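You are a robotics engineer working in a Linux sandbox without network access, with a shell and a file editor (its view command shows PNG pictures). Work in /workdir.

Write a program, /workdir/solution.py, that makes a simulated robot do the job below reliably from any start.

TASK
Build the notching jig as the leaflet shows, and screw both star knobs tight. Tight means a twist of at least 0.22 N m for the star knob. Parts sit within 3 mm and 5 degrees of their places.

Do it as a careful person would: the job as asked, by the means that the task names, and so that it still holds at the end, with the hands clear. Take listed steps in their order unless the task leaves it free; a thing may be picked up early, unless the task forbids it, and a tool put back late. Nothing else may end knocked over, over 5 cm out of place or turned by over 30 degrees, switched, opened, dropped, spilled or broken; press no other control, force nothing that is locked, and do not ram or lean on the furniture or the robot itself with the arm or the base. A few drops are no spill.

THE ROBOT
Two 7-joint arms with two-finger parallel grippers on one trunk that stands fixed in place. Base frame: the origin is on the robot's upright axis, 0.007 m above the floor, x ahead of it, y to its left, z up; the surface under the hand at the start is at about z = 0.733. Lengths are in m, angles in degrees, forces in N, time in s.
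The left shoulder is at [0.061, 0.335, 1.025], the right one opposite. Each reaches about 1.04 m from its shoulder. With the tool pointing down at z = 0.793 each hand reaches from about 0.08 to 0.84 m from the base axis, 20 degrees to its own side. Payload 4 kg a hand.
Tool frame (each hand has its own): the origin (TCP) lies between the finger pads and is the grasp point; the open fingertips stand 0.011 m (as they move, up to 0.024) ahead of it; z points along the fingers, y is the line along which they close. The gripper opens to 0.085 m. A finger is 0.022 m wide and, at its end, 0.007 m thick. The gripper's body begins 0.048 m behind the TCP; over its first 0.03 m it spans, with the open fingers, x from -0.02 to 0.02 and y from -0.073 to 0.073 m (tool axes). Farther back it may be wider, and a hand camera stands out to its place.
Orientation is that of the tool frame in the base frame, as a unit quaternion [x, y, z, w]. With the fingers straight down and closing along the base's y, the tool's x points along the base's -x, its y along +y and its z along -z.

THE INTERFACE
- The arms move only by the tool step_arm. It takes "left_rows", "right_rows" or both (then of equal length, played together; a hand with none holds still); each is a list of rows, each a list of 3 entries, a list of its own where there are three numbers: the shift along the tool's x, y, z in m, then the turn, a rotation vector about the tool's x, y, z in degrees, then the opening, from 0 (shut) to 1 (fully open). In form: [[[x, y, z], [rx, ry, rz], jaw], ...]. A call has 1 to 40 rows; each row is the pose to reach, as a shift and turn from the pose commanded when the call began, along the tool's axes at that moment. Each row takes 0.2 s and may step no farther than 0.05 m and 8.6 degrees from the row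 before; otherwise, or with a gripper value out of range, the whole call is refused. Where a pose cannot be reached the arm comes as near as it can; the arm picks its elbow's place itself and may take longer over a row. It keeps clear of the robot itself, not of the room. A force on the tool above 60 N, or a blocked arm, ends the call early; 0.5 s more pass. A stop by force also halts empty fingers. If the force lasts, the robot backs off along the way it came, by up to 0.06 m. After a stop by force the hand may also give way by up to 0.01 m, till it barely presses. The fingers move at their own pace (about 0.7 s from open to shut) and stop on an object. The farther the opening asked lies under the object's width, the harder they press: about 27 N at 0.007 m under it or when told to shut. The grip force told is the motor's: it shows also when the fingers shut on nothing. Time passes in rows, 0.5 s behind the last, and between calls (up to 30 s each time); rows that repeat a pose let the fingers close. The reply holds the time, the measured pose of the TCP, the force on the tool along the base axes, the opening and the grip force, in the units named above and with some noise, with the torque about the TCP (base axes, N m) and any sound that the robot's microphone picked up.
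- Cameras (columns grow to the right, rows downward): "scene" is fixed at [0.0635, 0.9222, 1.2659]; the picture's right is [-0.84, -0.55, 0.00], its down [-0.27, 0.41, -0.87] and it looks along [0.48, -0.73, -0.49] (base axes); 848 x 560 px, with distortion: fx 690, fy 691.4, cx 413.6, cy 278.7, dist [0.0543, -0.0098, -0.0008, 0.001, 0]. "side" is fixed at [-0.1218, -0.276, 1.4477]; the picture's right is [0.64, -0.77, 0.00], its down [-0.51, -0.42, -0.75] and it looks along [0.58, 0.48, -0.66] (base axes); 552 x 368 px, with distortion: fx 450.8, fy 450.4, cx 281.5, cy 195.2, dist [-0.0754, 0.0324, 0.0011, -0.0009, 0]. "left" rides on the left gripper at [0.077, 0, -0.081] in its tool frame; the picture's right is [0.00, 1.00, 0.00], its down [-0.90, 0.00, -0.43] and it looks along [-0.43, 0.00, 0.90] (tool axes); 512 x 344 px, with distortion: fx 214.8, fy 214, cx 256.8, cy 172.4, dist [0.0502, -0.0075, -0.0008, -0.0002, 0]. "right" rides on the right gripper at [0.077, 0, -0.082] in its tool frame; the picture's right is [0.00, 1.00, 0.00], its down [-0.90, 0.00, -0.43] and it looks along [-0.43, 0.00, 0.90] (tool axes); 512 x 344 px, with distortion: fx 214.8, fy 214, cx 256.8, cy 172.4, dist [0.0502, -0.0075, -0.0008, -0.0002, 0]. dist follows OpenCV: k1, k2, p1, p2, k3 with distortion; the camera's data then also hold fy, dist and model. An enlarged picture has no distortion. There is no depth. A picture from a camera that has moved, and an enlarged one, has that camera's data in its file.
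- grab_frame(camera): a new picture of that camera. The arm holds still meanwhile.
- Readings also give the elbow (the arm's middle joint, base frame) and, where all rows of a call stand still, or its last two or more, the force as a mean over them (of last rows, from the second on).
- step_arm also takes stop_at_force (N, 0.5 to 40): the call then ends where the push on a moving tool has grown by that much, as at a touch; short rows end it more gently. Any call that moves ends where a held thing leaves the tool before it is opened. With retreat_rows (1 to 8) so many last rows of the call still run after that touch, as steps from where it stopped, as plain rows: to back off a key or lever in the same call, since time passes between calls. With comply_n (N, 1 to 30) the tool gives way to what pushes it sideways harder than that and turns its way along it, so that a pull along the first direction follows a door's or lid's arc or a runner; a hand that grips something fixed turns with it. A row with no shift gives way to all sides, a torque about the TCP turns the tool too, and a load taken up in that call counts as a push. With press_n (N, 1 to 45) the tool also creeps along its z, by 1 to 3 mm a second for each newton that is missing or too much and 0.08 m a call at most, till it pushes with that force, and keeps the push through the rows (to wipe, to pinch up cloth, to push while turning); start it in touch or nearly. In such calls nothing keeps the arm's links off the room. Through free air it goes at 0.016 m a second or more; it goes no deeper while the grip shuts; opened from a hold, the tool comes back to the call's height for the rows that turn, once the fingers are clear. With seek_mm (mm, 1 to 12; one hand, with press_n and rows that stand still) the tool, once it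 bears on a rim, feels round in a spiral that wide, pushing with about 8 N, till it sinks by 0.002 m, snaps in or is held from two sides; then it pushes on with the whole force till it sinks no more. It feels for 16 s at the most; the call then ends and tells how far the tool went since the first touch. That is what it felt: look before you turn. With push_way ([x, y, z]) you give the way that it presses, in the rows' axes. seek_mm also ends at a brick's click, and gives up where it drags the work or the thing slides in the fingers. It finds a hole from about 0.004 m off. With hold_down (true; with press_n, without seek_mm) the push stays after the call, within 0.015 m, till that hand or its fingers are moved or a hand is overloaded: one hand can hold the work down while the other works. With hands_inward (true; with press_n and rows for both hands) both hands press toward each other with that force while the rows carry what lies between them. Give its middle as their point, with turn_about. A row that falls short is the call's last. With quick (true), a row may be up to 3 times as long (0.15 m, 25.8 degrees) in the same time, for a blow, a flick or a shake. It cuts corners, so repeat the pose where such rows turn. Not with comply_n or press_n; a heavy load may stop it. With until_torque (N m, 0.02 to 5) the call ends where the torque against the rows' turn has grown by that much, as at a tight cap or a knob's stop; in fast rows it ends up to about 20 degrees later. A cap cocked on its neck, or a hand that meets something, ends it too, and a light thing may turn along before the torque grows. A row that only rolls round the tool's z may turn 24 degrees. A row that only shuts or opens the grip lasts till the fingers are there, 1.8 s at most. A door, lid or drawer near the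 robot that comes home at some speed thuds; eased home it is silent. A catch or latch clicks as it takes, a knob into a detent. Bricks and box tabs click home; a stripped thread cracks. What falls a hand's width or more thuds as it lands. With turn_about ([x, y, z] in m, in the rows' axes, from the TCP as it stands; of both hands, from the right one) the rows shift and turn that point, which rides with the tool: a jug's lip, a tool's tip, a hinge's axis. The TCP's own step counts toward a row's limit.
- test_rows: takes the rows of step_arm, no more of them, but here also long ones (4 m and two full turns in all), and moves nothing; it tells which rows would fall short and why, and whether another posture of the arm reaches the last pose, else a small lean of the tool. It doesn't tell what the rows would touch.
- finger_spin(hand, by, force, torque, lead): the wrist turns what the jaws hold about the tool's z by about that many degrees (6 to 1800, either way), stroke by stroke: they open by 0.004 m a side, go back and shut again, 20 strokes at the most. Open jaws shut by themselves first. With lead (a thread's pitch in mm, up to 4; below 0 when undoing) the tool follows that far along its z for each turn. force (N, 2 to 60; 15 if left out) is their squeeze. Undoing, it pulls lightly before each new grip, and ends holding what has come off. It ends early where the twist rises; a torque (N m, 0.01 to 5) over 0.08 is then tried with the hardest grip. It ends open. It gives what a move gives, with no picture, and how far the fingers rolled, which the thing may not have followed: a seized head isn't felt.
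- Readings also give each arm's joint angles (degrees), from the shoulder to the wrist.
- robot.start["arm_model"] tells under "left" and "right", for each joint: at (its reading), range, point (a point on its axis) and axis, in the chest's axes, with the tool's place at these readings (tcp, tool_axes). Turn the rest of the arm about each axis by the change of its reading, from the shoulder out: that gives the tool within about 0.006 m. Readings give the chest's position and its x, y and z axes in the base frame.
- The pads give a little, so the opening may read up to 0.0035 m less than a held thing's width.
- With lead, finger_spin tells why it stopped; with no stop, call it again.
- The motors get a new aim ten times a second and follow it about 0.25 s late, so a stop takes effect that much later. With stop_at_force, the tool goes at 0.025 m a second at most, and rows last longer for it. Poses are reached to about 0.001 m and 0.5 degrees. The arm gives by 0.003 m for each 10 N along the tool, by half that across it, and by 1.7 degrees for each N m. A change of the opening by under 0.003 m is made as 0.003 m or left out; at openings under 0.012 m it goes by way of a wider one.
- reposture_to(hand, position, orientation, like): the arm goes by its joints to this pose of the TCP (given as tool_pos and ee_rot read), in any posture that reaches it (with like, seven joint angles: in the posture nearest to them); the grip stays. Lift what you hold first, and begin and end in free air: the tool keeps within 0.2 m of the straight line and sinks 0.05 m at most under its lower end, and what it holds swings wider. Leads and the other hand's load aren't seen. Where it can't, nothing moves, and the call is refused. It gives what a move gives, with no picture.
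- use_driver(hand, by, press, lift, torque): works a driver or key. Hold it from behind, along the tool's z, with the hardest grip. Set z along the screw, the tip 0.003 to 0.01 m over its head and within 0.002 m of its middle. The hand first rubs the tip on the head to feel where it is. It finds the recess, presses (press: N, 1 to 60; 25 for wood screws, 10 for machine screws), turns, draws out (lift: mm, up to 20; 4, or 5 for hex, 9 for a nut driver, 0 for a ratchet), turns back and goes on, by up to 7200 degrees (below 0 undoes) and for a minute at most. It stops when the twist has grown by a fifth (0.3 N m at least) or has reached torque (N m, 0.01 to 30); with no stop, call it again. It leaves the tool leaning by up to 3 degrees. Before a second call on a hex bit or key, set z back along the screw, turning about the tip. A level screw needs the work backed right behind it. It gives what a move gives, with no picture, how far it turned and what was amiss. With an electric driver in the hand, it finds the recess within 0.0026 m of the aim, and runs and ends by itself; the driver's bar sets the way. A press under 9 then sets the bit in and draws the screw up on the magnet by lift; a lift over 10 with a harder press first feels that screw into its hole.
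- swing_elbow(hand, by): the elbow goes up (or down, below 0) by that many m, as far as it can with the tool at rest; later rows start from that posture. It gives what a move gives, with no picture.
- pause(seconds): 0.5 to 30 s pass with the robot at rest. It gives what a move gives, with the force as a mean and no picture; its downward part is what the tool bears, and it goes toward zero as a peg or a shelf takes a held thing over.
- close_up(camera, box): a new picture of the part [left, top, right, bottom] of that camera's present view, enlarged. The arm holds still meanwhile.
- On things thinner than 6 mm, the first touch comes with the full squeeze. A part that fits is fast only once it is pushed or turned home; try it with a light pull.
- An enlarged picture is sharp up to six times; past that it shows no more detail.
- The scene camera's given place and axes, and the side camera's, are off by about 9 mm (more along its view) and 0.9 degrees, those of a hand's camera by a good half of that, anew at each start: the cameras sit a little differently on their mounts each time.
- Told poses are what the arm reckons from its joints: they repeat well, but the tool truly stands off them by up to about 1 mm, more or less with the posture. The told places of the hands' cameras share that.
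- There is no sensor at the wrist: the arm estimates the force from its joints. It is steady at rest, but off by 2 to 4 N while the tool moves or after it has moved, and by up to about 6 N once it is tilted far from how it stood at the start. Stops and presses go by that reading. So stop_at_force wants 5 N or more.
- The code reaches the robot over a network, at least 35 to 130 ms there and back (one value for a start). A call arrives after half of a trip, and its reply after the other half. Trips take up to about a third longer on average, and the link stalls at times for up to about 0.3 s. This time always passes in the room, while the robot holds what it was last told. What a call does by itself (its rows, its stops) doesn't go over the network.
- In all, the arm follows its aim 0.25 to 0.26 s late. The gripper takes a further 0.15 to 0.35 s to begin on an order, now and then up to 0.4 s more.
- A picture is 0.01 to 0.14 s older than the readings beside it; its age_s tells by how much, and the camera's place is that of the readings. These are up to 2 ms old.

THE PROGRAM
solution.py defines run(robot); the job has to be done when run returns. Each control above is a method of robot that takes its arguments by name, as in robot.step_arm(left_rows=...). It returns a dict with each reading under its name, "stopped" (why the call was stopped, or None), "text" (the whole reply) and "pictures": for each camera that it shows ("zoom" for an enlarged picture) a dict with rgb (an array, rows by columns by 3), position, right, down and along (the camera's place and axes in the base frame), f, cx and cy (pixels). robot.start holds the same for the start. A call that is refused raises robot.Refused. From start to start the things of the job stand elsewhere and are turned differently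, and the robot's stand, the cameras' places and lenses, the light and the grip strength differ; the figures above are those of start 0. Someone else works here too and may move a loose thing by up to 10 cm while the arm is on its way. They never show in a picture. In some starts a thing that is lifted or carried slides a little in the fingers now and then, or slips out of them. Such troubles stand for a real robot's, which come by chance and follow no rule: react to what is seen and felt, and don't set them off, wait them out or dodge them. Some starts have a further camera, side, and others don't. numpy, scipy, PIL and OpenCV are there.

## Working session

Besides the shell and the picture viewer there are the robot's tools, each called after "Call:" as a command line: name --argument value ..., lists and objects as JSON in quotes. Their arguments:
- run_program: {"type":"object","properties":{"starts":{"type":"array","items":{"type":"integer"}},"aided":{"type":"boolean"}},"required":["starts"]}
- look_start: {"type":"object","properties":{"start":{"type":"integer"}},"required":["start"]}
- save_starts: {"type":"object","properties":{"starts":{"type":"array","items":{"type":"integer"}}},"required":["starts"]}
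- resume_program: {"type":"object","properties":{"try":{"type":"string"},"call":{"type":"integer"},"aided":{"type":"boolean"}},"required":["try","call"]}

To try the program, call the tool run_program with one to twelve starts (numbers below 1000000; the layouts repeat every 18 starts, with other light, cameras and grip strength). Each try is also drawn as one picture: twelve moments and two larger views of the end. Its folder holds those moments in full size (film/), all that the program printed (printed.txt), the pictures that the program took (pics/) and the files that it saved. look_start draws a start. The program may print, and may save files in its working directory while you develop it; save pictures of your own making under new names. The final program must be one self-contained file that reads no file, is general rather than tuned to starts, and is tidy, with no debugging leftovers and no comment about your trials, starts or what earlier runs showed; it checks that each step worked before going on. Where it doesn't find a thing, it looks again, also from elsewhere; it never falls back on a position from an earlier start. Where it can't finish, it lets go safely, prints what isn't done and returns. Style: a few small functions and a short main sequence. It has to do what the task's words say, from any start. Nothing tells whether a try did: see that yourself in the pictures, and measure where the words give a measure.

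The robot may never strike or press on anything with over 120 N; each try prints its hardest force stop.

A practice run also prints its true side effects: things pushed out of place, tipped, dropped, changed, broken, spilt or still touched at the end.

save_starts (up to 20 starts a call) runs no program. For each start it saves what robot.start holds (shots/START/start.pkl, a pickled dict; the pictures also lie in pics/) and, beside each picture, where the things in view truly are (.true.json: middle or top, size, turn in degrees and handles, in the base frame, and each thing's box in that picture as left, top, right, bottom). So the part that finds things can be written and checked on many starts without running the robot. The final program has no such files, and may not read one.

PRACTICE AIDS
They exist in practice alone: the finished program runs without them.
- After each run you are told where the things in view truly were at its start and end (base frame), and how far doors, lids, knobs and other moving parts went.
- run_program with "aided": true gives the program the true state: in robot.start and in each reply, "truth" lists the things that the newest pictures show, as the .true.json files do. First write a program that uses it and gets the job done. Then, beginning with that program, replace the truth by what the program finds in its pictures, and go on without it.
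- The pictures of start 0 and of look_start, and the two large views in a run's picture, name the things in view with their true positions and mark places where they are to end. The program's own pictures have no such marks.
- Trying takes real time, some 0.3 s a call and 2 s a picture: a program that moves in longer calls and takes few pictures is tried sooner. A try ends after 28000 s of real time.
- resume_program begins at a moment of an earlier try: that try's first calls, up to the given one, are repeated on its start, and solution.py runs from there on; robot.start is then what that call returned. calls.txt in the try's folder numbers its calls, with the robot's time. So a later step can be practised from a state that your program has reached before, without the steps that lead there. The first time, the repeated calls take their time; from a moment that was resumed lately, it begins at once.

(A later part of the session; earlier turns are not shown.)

View /workdir/runs/002_start1/pics/000_scene.png

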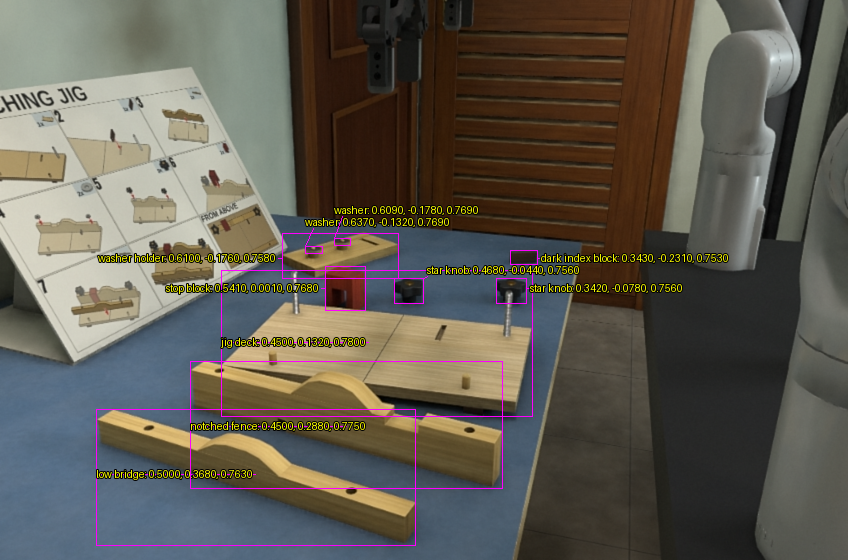

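View /workdir/shots/0/pics/000_scene.png

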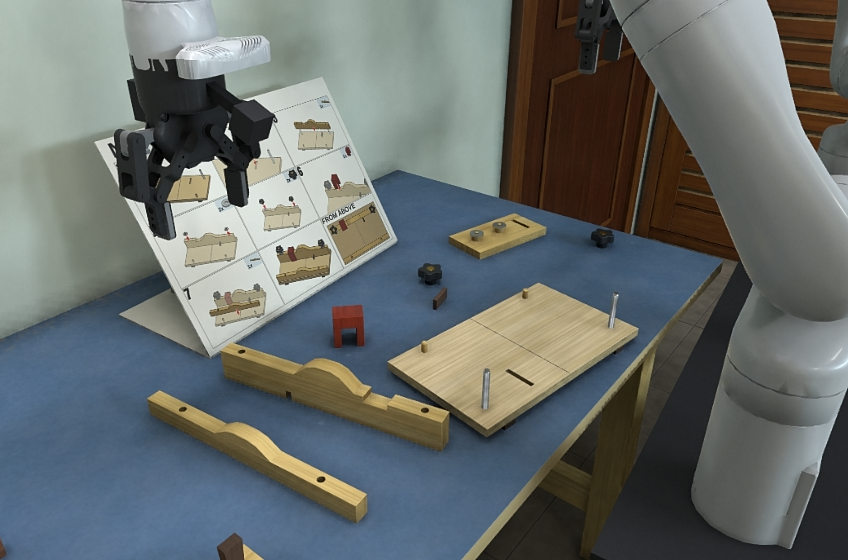

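```bash
cd /workdir && mkdir -p dev && cat > dev/survey.py <<'E'
import json,glob,pickle,numpy as np
from PIL import Image
for s in range(18):
    T={}
    for f in glob.glob(f'shots/{s}/pics/*.true.json'):
        for t in json.load(open(f))['things']:
            T[(t['name'],tuple(t['centre']))]=t
    d=pickle.load(open(f'shots/{s}/start.pkl','rb'))
    print('---',s,list(d['pictures']),'L',d['left_tool_pos'],'R',d['right_tool_pos'],'scene',d['pictures']['scene']['position'],[ (c,p['rgb'].shape,p['f']) for c,p in d['pictures'].items()])
    for k,t in sorted(T.items()):
        print('   ',t['name'],t['centre'],t['size'],t['yaw'],t['tilt'],t['foot_top_z'],{a:b for a,b in t.items() if a not in('name','centre','size','yaw','tilt','foot_top_z','box')} or '')
for k in range(3):
    im=Image.new('RGB',(848*2,560*3))
    for i in range(6):
        im.paste(Image.open(f'shots/{k*6+i}/pics/000_scene.png'),((i%2)*848,(i//2)*560))
    im.save(f'pics/scenes{k}.png')
E
python3 dev/survey.py
```

```text
--- 0 ['scene', 'right', 'left', 'side'] L [0.572, 0.5024, 0.9979] R [0.3748, -0.0342, 1.0688] scene [0.0635 0.9222 1.2659] [('scene', (560, 848, 3), 690.0), ('right', (344, 512, 3), 214.8), ('left', (344, 512, 3), 214.8), ('side', (368, 552, 3), 450.8)]
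    dark index block [0.508, 0.151, 0.742] [0.006, 0.04, 0.018] -172.0 0 [0.733, 0.751] 
    dark wedge [0.394, 0.671, 0.777] [0.018, 0.01, 0.072] -96.0 0 [0.741, 0.813] 
    dark wedge [0.4, 0.731, 0.777] [0.018, 0.01, 0.072] -96.0 0 [0.741, 0.813] 
    jig deck [0.354, 0.213, 0.77] [0.3, 0.17, 0.073] 75.0 0 [0.733, 0.806] 
    leaflet [0.778, 0.223, 0.866] [0.42, 0.193, 0.265] -92.0 0 [0.733, 0.999] 
    low bridge [0.515, 0.539, 0.752] [0.3, 0.018, 0.038] -180.0 0 [0.733, 0.771] 
    notched fence [0.496, 0.426, 0.764] [0.3, 0.02, 0.062] 6.0 0 [0.733, 0.795] 
    star knob [0.372, -0.166, 0.746] [0.037, 0.038, 0.025] -116.0 0 [0.733, 0.758] 
    star knob [0.555, 0.103, 0.746] [0.037, 0.038, 0.025] -34.0 0 [0.733, 0.758] 
    stop block [0.562, 0.303, 0.757] [0.041, 0.03, 0.048] -140.0 0 [0.733, 0.781] 
    washer [0.535, -0.096, 0.759] [0.024, 0.024, 0.003] -109.0 0 [0.757, 0.76] 
    washer [0.553, -0.045, 0.759] [0.024, 0.024, 0.003] -109.0 0 [0.757, 0.76] 
    washer holder [0.536, -0.094, 0.748] [0.16, 0.08, 0.029] -109.0 0 [0.733, 0.762] 
    wedge holder [0.397, 0.701, 0.748] [0.12, 0.056, 0.03] -96.0 0 [0.733, 0.763] 
--- 1 ['scene', 'right', 'left', 'side'] L [0.4335, 0.1535, 1.0503] R [0.4614, -0.2866, 1.0802] scene [0.2309 0.8684 1.1351] [('scene', (560, 848, 3), 755.4), ('right', (344, 512, 3), 214.8), ('left', (344, 512, 3), 214.8), ('side', (368, 552, 3), 434.3)]
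    dark index block [0.343, -0.231, 0.753] [0.006, 0.04, 0.018] 113.0 0 [0.744, 0.762] 
    jig deck [0.45, 0.132, 0.78] [0.3, 0.17, 0.073] -179.0 0 [0.744, 0.817] 
    low bridge [0.5, 0.368, 0.763] [0.3, 0.018, 0.038] -11.0 0 [0.744, 0.782] 
    notched fence [0.45, 0.288, 0.775] [0.3, 0.02, 0.062] -9.0 0 [0.744, 0.806] 
    star knob [0.342, -0.078, 0.756] [0.037, 0.038, 0.025] 60.0 0 [0.744, 0.769] 
    star knob [0.468, -0.044, 0.756] [0.037, 0.038, 0.025] -131.0 0 [0.744, 0.769] 
    stop block [0.541, 0.001, 0.768] [0.041, 0.03, 0.048] 167.0 0 [0.744, 0.792] 
    washer [0.609, -0.178, 0.769] [0.024, 0.024, 0.003] -121.0 0 [0.768, 0.771] 
    washer [0.637, -0.132, 0.769] [0.024, 0.024, 0.003] -121.0 0 [0.768, 0.771] 
    washer holder [0.61, -0.176, 0.758] [0.16, 0.08, 0.029] -121.0 0 [0.744, 0.773] 
--- 2 ['scene', 'right', 'left', 'side'] L [0.49, 0.2353, 1.0044] R [0.4831, -0.2488, 1.0136] scene [0.3771 1.0478 1.1302] [('scene', (560, 848, 3), 744.6), ('right', (344, 512, 3), 214.8), ('left', (344, 512, 3), 214.8), ('side', (368, 552, 3), 478.1)]
    dark index block [0.475, -0.192, 0.759] [0.006, 0.04, 0.018] 6.0 0 [0.75, 0.768] 
    jig deck [0.635, 0.183, 0.786] [0.3, 0.17, 0.073] -147.0 0 [0.75, 0.823] 
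    low bridge [0.634, 0.541, 0.769] [0.3, 0.018, 0.038] -166.0 0 [0.75, 0.788] 
    notched fence [0.658, 0.407, 0.781] [0.3, 0.02, 0.062] 1.0 0 [0.75, 0.812] 
    star knob [0.503, -0.128, 0.762] [0.037, 0.038, 0.025] 83.0 0 [0.75, 0.775] 
    star knob [0.602, -0.008, 0.762] [0.037, 0.038, 0.025] 165.0 0 [0.75, 0.775] 
    stop block [0.664, -0.136, 0.774] [0.041, 0.03, 0.048] -137.0 0 [0.75, 0.798] 
    washer [0.788, -0.054, 0.775] [0.024, 0.024, 0.003] -97.0 0 [0.774, 0.777] 
    washer [0.794, -0.001, 0.775] [0.024, 0.024, 0.003] -97.0 0 [0.774, 0.777] 
    washer holder [0.788, -0.052, 0.764] [0.16, 0.08, 0.029] -97.0 0 [0.75, 0.779] 
--- 3 ['scene', 'right', 'left', 'side'] L [0.5168, 0.1669, 1.0337] R [0.4953, -0.2258, 1.062] scene [ 0.1875 -0.6136  1.1667] [('scene', (560, 848, 3), 715.2), ('right', (344, 512, 3), 214.8), ('left', (344, 512, 3), 214.8), ('side', (368, 552, 3), 443.5)]
    dark index block [0.492, 0.006, 0.74] [0.006, 0.04, 0.018] 26.0 0 [0.731, 0.749] 
    jig deck [0.581, 0.142, 0.767] [0.3, 0.17, 0.073] -174.0 0 [0.731, 0.804] 
    low bridge [0.612, 0.507, 0.75] [0.3, 0.018, 0.038] -178.0 0 [0.731, 0.769] 
    notched fence [0.782, 0.202, 0.762] [0.3, 0.02, 0.062] -90.0 0 [0.731, 0.793] 
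    star knob [0.473, -0.169, 0.743] [0.037, 0.038, 0.025] -115.0 0 [0.731, 0.756] 
    star knob [0.771, -0.121, 0.743] [0.037, 0.038, 0.025] -45.0 0 [0.731, 0.756] 
    stop block [0.709, -0.047, 0.755] [0.041, 0.03, 0.048] -82.0 0 [0.731, 0.779] 
    washer [0.623, -0.115, 0.756] [0.024, 0.024, 0.003] -85.0 0 [0.755, 0.758] 
    washer [0.627, -0.169, 0.756] [0.024, 0.024, 0.003] -85.0 0 [0.755, 0.758] 
    washer holder [0.627, -0.167, 0.745] [0.16, 0.08, 0.029] -85.0 0 [0.731, 0.76] 
--- 4 ['scene', 'right', 'left', 'side'] L [0.4452, 0.1146, 1.0838] R [0.4801, -0.4032, 1.0165] scene [ 0.3493 -0.9119  1.1605] [('scene', (560, 848, 3), 755.4), ('right', (344, 512, 3), 214.8), ('left', (344, 512, 3), 214.8), ('side', (368, 552, 3), 429.0)]
    dark index block [0.424, -0.177, 0.755] [0.006, 0.04, 0.018] -87.0 0 [0.746, 0.764] 
    jig deck [0.475, 0.055, 0.782] [0.3, 0.17, 0.073] -90.0 0 [0.746, 0.819] 
    leaflet [0.775, -0.057, 0.879] [0.42, 0.193, 0.265] -74.0 0 [0.746, 1.011] 
    low bridge [0.607, 0.413, 0.765] [0.3, 0.018, 0.038] 175.0 0 [0.746, 0.784] 
    notched fence [0.506, 0.258, 0.777] [0.3, 0.02, 0.062] 179.0 0 [0.746, 0.808] 
    star knob [0.336, -0.239, 0.758] [0.037, 0.038, 0.025] -128.0 0 [0.746, 0.771] 
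    star knob [0.619, -0.332, 0.758] [0.037, 0.038, 0.025] 76.0 0 [0.746, 0.771] 
    stop block [0.333, -0.029, 0.77] [0.041, 0.03, 0.048] -69.0 0 [0.746, 0.794] 
    washer [0.505, -0.241, 0.771] [0.024, 0.024, 0.003] -92.0 0 [0.77, 0.773] 
    washer [0.507, -0.187, 0.771] [0.024, 0.024, 0.003] -92.0 0 [0.77, 0.773] 
    washer holder [0.505, -0.239, 0.76] [0.16, 0.08, 0.029] -92.0 0 [0.746, 0.775] 
--- 5 ['scene', 'right', 'left', 'side'] L [0.5116, 0.1823, 0.9913] R [0.4981, -0.2186, 1.0084] scene [0.1056 0.8981 1.1908] [('scene', (560, 848, 3), 714.0), ('right', (344, 512, 3), 214.8), ('left', (344, 512, 3), 214.8), ('side', (368, 552, 3), 469.7)]
    dark index block [0.537, -0.044, 0.751] [0.006, 0.04, 0.018] 24.0 0 [0.742, 0.76] 
    jig deck [0.673, 0.183, 0.778] [0.3, 0.17, 0.073] -105.0 0 [0.742, 0.815] 
    low bridge [0.618, 0.527, 0.761] [0.3, 0.018, 0.038] -162.0 0 [0.742, 0.78] 
    notched fence [0.669, 0.392, 0.773] [0.3, 0.02, 0.062] 3.0 0 [0.742, 0.804] 
    star knob [0.48, 0.261, 0.754] [0.037, 0.038, 0.025] -19.0 0 [0.742, 0.767] 
    star knob [0.549, -0.137, 0.754] [0.037, 0.038, 0.025] -81.0 0 [0.742, 0.767] 
    stop block [0.564, -0.223, 0.766] [0.041, 0.03, 0.048] -139.0 0 [0.742, 0.79] 
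    washer [0.767, -0.1, 0.767] [0.024, 0.024, 0.003] -97.0 0 [0.766, 0.769] 
    washer [0.774, -0.047, 0.767] [0.024, 0.024, 0.003] -97.0 0 [0.766, 0.769] 
    washer holder [0.768, -0.098, 0.756] [0.16, 0.08, 0.029] -97.0 0 [0.742, 0.771] 
--- 6 ['scene', 'right', 'left', 'side'] L [0.4471, 0.3093, 1.0336] R [0.4559, -0.0626, 0.992] scene [-0.0604  1.0614  1.159 ] [('scene', (560, 848, 3), 717.3), ('right', (344, 512, 3), 214.8), ('left', (344, 512, 3), 214.8), ('side', (368, 552, 3), 478.1)]
    dark index block [0.238, 0.235, 0.741] [0.006, 0.04, 0.018] 120.0 0 [0.732, 0.75] 
    jig deck [0.414, 0.248, 0.769] [0.3, 0.17, 0.073] -86.0 0 [0.732, 0.805] 
    leaflet [0.758, 0.288, 0.865] [0.42, 0.193, 0.265] -84.0 0 [0.732, 0.998] 
    low bridge [0.457, 0.623, 0.751] [0.3, 0.018, 0.038] 7.0 0 [0.732, 0.77] 
    notched fence [0.367, 0.494, 0.763] [0.3, 0.02, 0.062] 21.0 0 [0.732, 0.794] 
    star knob [0.366, 0.028, 0.745] [0.037, 0.038, 0.025] 48.0 0 [0.732, 0.757] 
    star knob [0.387, -0.045, 0.745] [0.037, 0.038, 0.025] -44.0 0 [0.732, 0.757] 
    stop block [0.457, -0.029, 0.756] [0.041, 0.03, 0.048] -154.0 0 [0.732, 0.78] 
    washer [0.547, 0.037, 0.758] [0.024, 0.024, 0.003] -67.0 0 [0.756, 0.759] 
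    washer [0.568, -0.013, 0.758] [0.024, 0.024, 0.003] -67.0 0 [0.756, 0.759] 
    washer holder [0.567, -0.011, 0.747] [0.16, 0.08, 0.029] -67.0 0 [0.732, 0.761] 
--- 7 ['scene', 'right', 'left', 'side'] L [0.4798, 0.2562, 1.071] R [0.4458, -0.112, 1.0493] scene [ 0.0801 -1.0287  1.126 ] [('scene', (560, 848, 3), 755.4), ('right', (344, 512, 3), 214.8), ('left', (344, 512, 3), 214.8), ('side', (368, 552, 3), 430.6)]
    dark index block [0.343, -0.044, 0.741] [0.006, 0.04, 0.018] -169.0 0 [0.732, 0.75] 
    jig deck [0.389, 0.217, 0.768] [0.3, 0.17, 0.073] 180.0 0 [0.732, 0.805] 
    leaflet [0.767, 0.123, 0.865] [0.42, 0.193, 0.265] -86.0 0 [0.732, 0.997] 
    low bridge [0.383, 0.526, 0.751] [0.3, 0.018, 0.038] -160.0 0 [0.732, 0.77] 
    notched fence [0.433, 0.363, 0.763] [0.3, 0.02, 0.062] 10.0 0 [0.732, 0.794] 
    star knob [0.288, -0.03, 0.744] [0.037, 0.038, 0.025] -163.0 0 [0.732, 0.757] 
    star knob [0.409, 0.031, 0.744] [0.037, 0.038, 0.025] -88.0 0 [0.732, 0.757] 
    stop block [0.317, -0.163, 0.756] [0.041, 0.03, 0.048] -123.0 0 [0.732, 0.78] 
    washer [0.543, -0.021, 0.757] [0.024, 0.024, 0.003] -113.0 0 [0.756, 0.759] 
    washer [0.563, 0.028, 0.757] [0.024, 0.024, 0.003] -113.0 0 [0.756, 0.759] 
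    washer holder [0.543, -0.02, 0.746] [0.16, 0.08, 0.029] -113.0 0 [0.732, 0.761] 
--- 8 ['scene', 'right', 'left', 'side'] L [0.4543, 0.0702, 1.0727] R [0.5089, -0.366, 1.0383] scene [ 0.2342 -0.7472  1.2679] [('scene', (560, 848, 3), 747.3), ('right', (344, 512, 3), 214.8), ('left', (344, 512, 3), 214.8), ('side', (368, 552, 3), 403.7)]
    dark index block [0.375, -0.027, 0.753] [0.006, 0.04, 0.018] 69.0 0 [0.744, 0.762] 
    jig deck [0.425, 0.105, 0.781] [0.3, 0.17, 0.073] -174.0 0 [0.744, 0.817] 
    low bridge [0.502, 0.452, 0.763] [0.3, 0.018, 0.038] -12.0 0 [0.744, 0.782] 
    notched fence [0.485, 0.278, 0.775] [0.3, 0.02, 0.062] -9.0 0 [0.744, 0.806] 
    star knob [0.393, -0.126, 0.757] [0.037, 0.038, 0.025] 143.0 0 [0.744, 0.769] 
    star knob [0.556, -0.255, 0.757] [0.037, 0.038, 0.025] -62.0 0 [0.744, 0.769] 
    stop block [0.393, -0.237, 0.768] [0.041, 0.03, 0.048] 125.0 0 [0.744, 0.792] 
    washer [0.511, -0.084, 0.77] [0.024, 0.024, 0.003] -53.0 0 [0.768, 0.771] 
    washer [0.544, -0.127, 0.77] [0.024, 0.024, 0.003] -53.0 0 [0.768, 0.771] 
    washer holder [0.543, -0.126, 0.759] [0.16, 0.08, 0.029] -53.0 0 [0.744, 0.773] 
--- 9 ['scene', 'right', 'left', 'side'] L [0.3757, 0.0193, 1.029] R [0.46, -0.3708, 1.0805] scene [0.1053 0.838  1.1324] [('scene', (560, 848, 3), 755.4), ('right', (344, 512, 3), 214.8), ('left', (344, 512, 3), 214.8), ('side', (368, 552, 3), 441.4)]
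    dark index block [0.305, -0.291, 0.752] [0.006, 0.04, 0.018] -34.0 0 [0.743, 0.761] 
    jig deck [0.404, 0.029, 0.779] [0.3, 0.17, 0.073] 4.0 0 [0.743, 0.816] 
    leaflet [0.743, -0.018, 0.875] [0.42, 0.193, 0.265] -95.0 0 [0.743, 1.008] 
    low bridge [0.472, 0.373, 0.762] [0.3, 0.018, 0.038] 4.0 0 [0.743, 0.781] 
    notched fence [0.465, 0.23, 0.774] [0.3, 0.02, 0.062] 16.0 0 [0.743, 0.805] 
    star knob [0.359, -0.232, 0.755] [0.037, 0.038, 0.025] -55.0 0 [0.743, 0.768] 
    star knob [0.566, -0.307, 0.755] [0.037, 0.038, 0.025] -97.0 0 [0.743, 0.768] 
    stop block [0.345, -0.132, 0.767] [0.041, 0.03, 0.048] -93.0 0 [0.743, 0.791] 
    washer [0.53, -0.177, 0.768] [0.024, 0.024, 0.003] -96.0 0 [0.767, 0.77] 
    washer [0.536, -0.123, 0.768] [0.024, 0.024, 0.003] -96.0 0 [0.767, 0.77] 
    washer holder [0.53, -0.175, 0.757] [0.16, 0.08, 0.029] -96.0 0 [0.743, 0.772] 
--- 10 ['scene', 'right', 'left', 'side'] L [0.4376, 0.3227, 1.0598] R [0.3764, -0.0003, 1.0852] scene [ 0.2591 -0.5307  1.1865] [('scene', (560, 848, 3), 749.2), ('right', (344, 512, 3), 214.8), ('left', (344, 512, 3), 214.8), ('side', (368, 552, 3), 478.1)]
    dark index block [0.414, 0.078, 0.751] [0.006, 0.04, 0.018] 92.0 0 [0.742, 0.76] 
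    jig deck [0.48, 0.294, 0.779] [0.3, 0.17, 0.073] -83.0 0 [0.742, 0.815] 
    leaflet [0.81, 0.302, 0.875] [0.42, 0.193, 0.265] -84.0 0 [0.742, 1.008] 
    low bridge [0.513, 0.583, 0.761] [0.3, 0.018, 0.038] 29.0 0 [0.742, 0.78] 
    notched fence [0.325, 0.393, 0.773] [0.3, 0.02, 0.062] -85.0 0 [0.742, 0.804] 
    star knob [0.49, -0.088, 0.755] [0.037, 0.038, 0.025] -155.0 0 [0.742, 0.767] 
    star knob [0.653, 0.189, 0.755] [0.037, 0.038, 0.025] 21.0 0 [0.742, 0.767] 
    stop block [0.64, 0.253, 0.766] [0.041, 0.03, 0.048] 131.0 0 [0.742, 0.79] 
    washer [0.592, 0.079, 0.768] [0.024, 0.024, 0.003] -79.0 0 [0.766, 0.769] 
    washer [0.603, 0.026, 0.768] [0.024, 0.024, 0.003] -79.0 0 [0.766, 0.769] 
    washer holder [0.602, 0.028, 0.757] [0.16, 0.08, 0.029] -79.0 0 [0.742, 0.771] 
--- 11 ['scene', 'right', 'left', 'side'] L [0.4769, 0.2613, 1.007] R [0.4435, -0.121, 1.0907] scene [ 0.145  -0.597   1.1307] [('scene', (560, 848, 3), 755.4), ('right', (344, 512, 3), 214.8), ('left', (344, 512, 3), 214.8), ('side', (368, 552, 3), 393.2)]
    dark index block [0.368, -0.059, 0.752] [0.006, 0.04, 0.018] 9.0 0 [0.743, 0.761] 
    jig deck [0.408, 0.181, 0.779] [0.3, 0.17, 0.073] 94.0 0 [0.743, 0.816] 
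    leaflet [0.735, 0.142, 0.875] [0.42, 0.193, 0.265] -84.0 0 [0.743, 1.008] 
    low bridge [0.37, 0.462, 0.762] [0.3, 0.018, 0.038] -176.0 0 [0.743, 0.781] 
    notched fence [0.353, 0.363, 0.774] [0.3, 0.02, 0.062] 7.0 0 [0.743, 0.805] 
    star knob [0.292, 0.003, 0.755] [0.037, 0.038, 0.025] -163.0 0 [0.743, 0.768] 
    star knob [0.425, -0.067, 0.755] [0.037, 0.038, 0.025] 72.0 0 [0.743, 0.768] 
    stop block [0.566, 0.273, 0.767] [0.041, 0.03, 0.048] -142.0 0 [0.743, 0.791] 
    washer [0.549, -0.106, 0.768] [0.024, 0.024, 0.003] -92.0 0 [0.767, 0.77] 
    washer [0.55, -0.052, 0.768] [0.024, 0.024, 0.003] -92.0 0 [0.767, 0.77] 
    washer holder [0.549, -0.104, 0.757] [0.16, 0.08, 0.029] -92.0 0 [0.743, 0.772] 
--- 12 ['scene', 'right', 'left', 'side'] L [0.4738, 0.2659, 1.0382] R [0.5078, -0.1943, 1.0539] scene [0.0435 0.9867 1.2034] [('scene', (560, 848, 3), 755.4), ('right', (344, 512, 3), 214.8), ('left', (344, 512, 3), 214.8), ('side', (368, 552, 3), 383.8)]
    dark index block [0.599, 0.02, 0.752] [0.006, 0.04, 0.018] -27.0 0 [0.743, 0.761] 
    jig deck [0.454, 0.189, 0.779] [0.3, 0.17, 0.073] 27.0 0 [0.743, 0.816] 
    leaflet [0.785, 0.084, 0.876] [0.42, 0.193, 0.265] -83.0 0 [0.743, 1.008] 
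    low bridge [0.531, 0.498, 0.762] [0.3, 0.018, 0.038] -15.0 0 [0.743, 0.781] 
    notched fence [0.385, 0.369, 0.774] [0.3, 0.02, 0.062] -176.0 0 [0.743, 0.805] 
    star knob [0.369, -0.112, 0.755] [0.037, 0.038, 0.025] 142.0 0 [0.743, 0.768] 
    star knob [0.386, -0.041, 0.755] [0.037, 0.038, 0.025] 4.0 0 [0.743, 0.768] 
    stop block [0.343, -0.195, 0.767] [0.041, 0.03, 0.048] 179.0 0 [0.743, 0.791] 
    washer [0.524, -0.035, 0.768] [0.024, 0.024, 0.003] -87.0 0 [0.767, 0.77] 
    washer [0.526, -0.089, 0.768] [0.024, 0.024, 0.003] -87.0 0 [0.767, 0.77] 
    washer holder [0.526, -0.087, 0.757] [0.16, 0.08, 0.029] -87.0 0 [0.743, 0.772] 
--- 13 ['scene', 'right', 'left', 'side'] L [0.5162, 0.1712, 1.0164] R [0.4338, -0.3276, 1.073] scene [0.1079 0.8497 1.0752] [('scene', (560, 848, 3), 755.4), ('right', (344, 512, 3), 214.8), ('left', (344, 512, 3), 214.8), ('side', (368, 552, 3), 474.2)]
    dark index block [0.616, 0.002, 0.744] [0.006, 0.04, 0.018] 89.0 0 [0.735, 0.753] 
    dark wedge [0.395, 0.506, 0.779] [0.018, 0.01, 0.072] -92.0 0 [0.743, 0.815] 
    jig deck [0.472, 0.043, 0.771] [0.3, 0.17, 0.073] -92.0 0 [0.735, 0.808] 
    leaflet [0.795, 0.026, 0.867] [0.42, 0.193, 0.265] -87.0 0 [0.735, 1.0] 
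    low bridge [0.532, 0.363, 0.754] [0.3, 0.018, 0.038] -2.0 0 [0.735, 0.773] 
    notched fence [0.437, 0.265, 0.766] [0.3, 0.02, 0.062] 168.0 0 [0.735, 0.797] 
    star knob [0.324, 0.139, 0.747] [0.037, 0.038, 0.025] -61.0 0 [0.735, 0.76] 
    star knob [0.412, -0.224, 0.747] [0.037, 0.038, 0.025] -108.0 0 [0.735, 0.76] 
    stop block [0.341, -0.104, 0.759] [0.041, 0.03, 0.048] 28.0 0 [0.735, 0.783] 
    washer [0.498, -0.206, 0.76] [0.024, 0.024, 0.003] -89.0 0 [0.759, 0.762] 
    washer [0.499, -0.26, 0.76] [0.024, 0.024, 0.003] -89.0 0 [0.759, 0.762] 
    washer holder [0.499, -0.258, 0.749] [0.16, 0.08, 0.029] -89.0 0 [0.735, 0.764] 
--- 14 ['scene', 'right', 'left', 'side'] L [0.5149, 0.1732, 0.9988] R [0.4852, -0.2453, 1.0499] scene [ 0.2239 -0.6774  1.236 ] [('scene', (560, 848, 3), 755.4), ('right', (344, 512, 3), 214.8), ('left', (344, 512, 3), 214.8), ('side', (368, 552, 3), 413.4)]
    dark index block [0.316, -0.088, 0.745] [0.006, 0.04, 0.018] 161.0 0 [0.736, 0.754] 
    dark wedge [0.457, 0.544, 0.78] [0.018, 0.01, 0.072] -96.0 0 [0.744, 0.816] 
    jig deck [0.545, 0.065, 0.772] [0.3, 0.17, 0.073] 175.0 0 [0.736, 0.809] 
    leaflet [0.849, 0.026, 0.868] [0.42, 0.193, 0.265] -96.0 0 [0.736, 1.001] 
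    low bridge [0.521, 0.386, 0.755] [0.3, 0.018, 0.038] 157.0 0 [0.736, 0.774] 
    notched fence [0.53, 0.252, 0.767] [0.3, 0.02, 0.062] 170.0 0 [0.736, 0.798] 
    star knob [0.336, 0.117, 0.748] [0.037, 0.038, 0.025] -20.0 0 [0.736, 0.761] 
    star knob [0.53, -0.139, 0.748] [0.037, 0.038, 0.025] 64.0 0 [0.736, 0.761] 
    stop block [0.428, -0.111, 0.76] [0.041, 0.03, 0.048] 109.0 0 [0.736, 0.784] 
    washer [0.623, -0.216, 0.761] [0.024, 0.024, 0.003] -91.0 0 [0.76, 0.763] 
    washer [0.624, -0.162, 0.761] [0.024, 0.024, 0.003] -91.0 0 [0.76, 0.763] 
    washer holder [0.623, -0.214, 0.75] [0.16, 0.08, 0.029] -91.0 0 [0.736, 0.765] 
--- 15 ['scene', 'right', 'left', 'side'] L [0.4227, 0.1816, 1.0785] R [0.4066, -0.2157, 1.0937] scene [0.08   0.948  1.1807] [('scene', (560, 848, 3), 690.4), ('right', (344, 512, 3), 214.8), ('left', (344, 512, 3), 214.8), ('side', (368, 552, 3), 478.1)]
    dark index block [0.699, -0.096, 0.751] [0.006, 0.04, 0.018] -46.0 0 [0.742, 0.76] 
    jig deck [0.37, 0.169, 0.779] [0.3, 0.17, 0.073] -93.0 0 [0.742, 0.815] 
    leaflet [0.767, 0.18, 0.875] [0.42, 0.193, 0.265] -90.0 0 [0.742, 1.008] 
    low bridge [0.47, 0.528, 0.761] [0.3, 0.018, 0.038] 1.0 0 [0.742, 0.78] 
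    notched fence [0.518, 0.281, 0.773] [0.3, 0.02, 0.062] 91.0 0 [0.742, 0.804] 
    star knob [0.299, -0.095, 0.755] [0.037, 0.038, 0.025] 38.0 0 [0.742, 0.767] 
    star knob [0.379, -0.15, 0.755] [0.037, 0.038, 0.025] -11.0 0 [0.742, 0.767] 
    stop block [0.554, -0.014, 0.766] [0.041, 0.03, 0.048] -3.0 0 [0.742, 0.79] 
    washer [0.504, -0.16, 0.768] [0.024, 0.024, 0.003] -100.0 0 [0.766, 0.769] 
    washer [0.514, -0.106, 0.768] [0.024, 0.024, 0.003] -100.0 0 [0.766, 0.769] 
    washer holder [0.505, -0.158, 0.757] [0.16, 0.08, 0.029] -100.0 0 [0.742, 0.771] 
--- 16 ['scene', 'right', 'left', 'side'] L [0.5078, 0.1945, 1.0437] R [0.4171, -0.1924, 1.0819] scene [0.7226 0.9763 1.1696] [('scene', (560, 848, 3), 694.8), ('right', (344, 512, 3), 214.8), ('left', (344, 512, 3), 214.8), ('side', (368, 552, 3), 478.1)]
    dark index block [0.398, -0.135, 0.757] [0.006, 0.04, 0.018] 69.0 0 [0.748, 0.766] 
    jig deck [0.657, 0.198, 0.785] [0.3, 0.17, 0.073] 9.0 0 [0.748, 0.821] 
    low bridge [0.873, 0.397, 0.767] [0.3, 0.018, 0.038] -41.0 0 [0.748, 0.786] 
    notched fence [0.776, 0.376, 0.779] [0.3, 0.02, 0.062] -42.0 0 [0.748, 0.81] 
    star knob [0.377, -0.015, 0.761] [0.037, 0.038, 0.025] 76.0 0 [0.748, 0.773] 
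    star knob [0.502, 0.016, 0.761] [0.037, 0.038, 0.025] 39.0 0 [0.748, 0.773] 
    stop block [0.432, -0.071, 0.772] [0.041, 0.03, 0.048] 168.0 0 [0.748, 0.796] 
    washer [0.602, -0.135, 0.774] [0.024, 0.024, 0.003] -127.0 0 [0.772, 0.775] 
    washer [0.635, -0.092, 0.774] [0.024, 0.024, 0.003] -127.0 0 [0.772, 0.775] 
    washer holder [0.604, -0.134, 0.763] [0.16, 0.08, 0.029] -127.0 0 [0.748, 0.777] 
--- 17 ['scene', 'right', 'left', 'side'] L [0.5126, 0.3608, 1.0192] R [0.4422, -0.1246, 1.086] scene [ 0.1614 -0.5806  1.1625] [('scene', (560, 848, 3), 750.8), ('right', (344, 512, 3), 214.8), ('left', (344, 512, 3), 214.8), ('side', (368, 552, 3), 352.5)]
    dark index block [0.61, 0.188, 0.75] [0.006, 0.04, 0.018] 33.0 0 [0.741, 0.759] 
    jig deck [0.379, 0.261, 0.778] [0.3, 0.17, 0.073] 101.0 0 [0.741, 0.814] 
    leaflet [0.759, 0.407, 0.874] [0.42, 0.193, 0.265] -82.0 0 [0.741, 1.007] 
    low bridge [0.412, 0.566, 0.76] [0.3, 0.018, 0.038] -171.0 0 [0.741, 0.779] 
    notched fence [0.463, 0.482, 0.772] [0.3, 0.02, 0.062] 2.0 0 [0.741, 0.803] 
    star knob [0.354, 0.042, 0.754] [0.037, 0.038, 0.025] -131.0 0 [0.741, 0.766] 
    star knob [0.43, 0.0, 0.754] [0.037, 0.038, 0.025] 140.0 0 [0.741, 0.766] 
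    stop block [0.405, -0.094, 0.765] [0.041, 0.03, 0.048] 79.0 0 [0.741, 0.789] 
    washer [0.585, -0.058, 0.767] [0.024, 0.024, 0.003] -100.0 0 [0.765, 0.768] 
    washer [0.595, -0.005, 0.767] [0.024, 0.024, 0.003] -100.0 0 [0.765, 0.768] 
    washer holder [0.586, -0.056, 0.756] [0.16, 0.08, 0.029] -100.0 0 [0.741, 0.77] 
```

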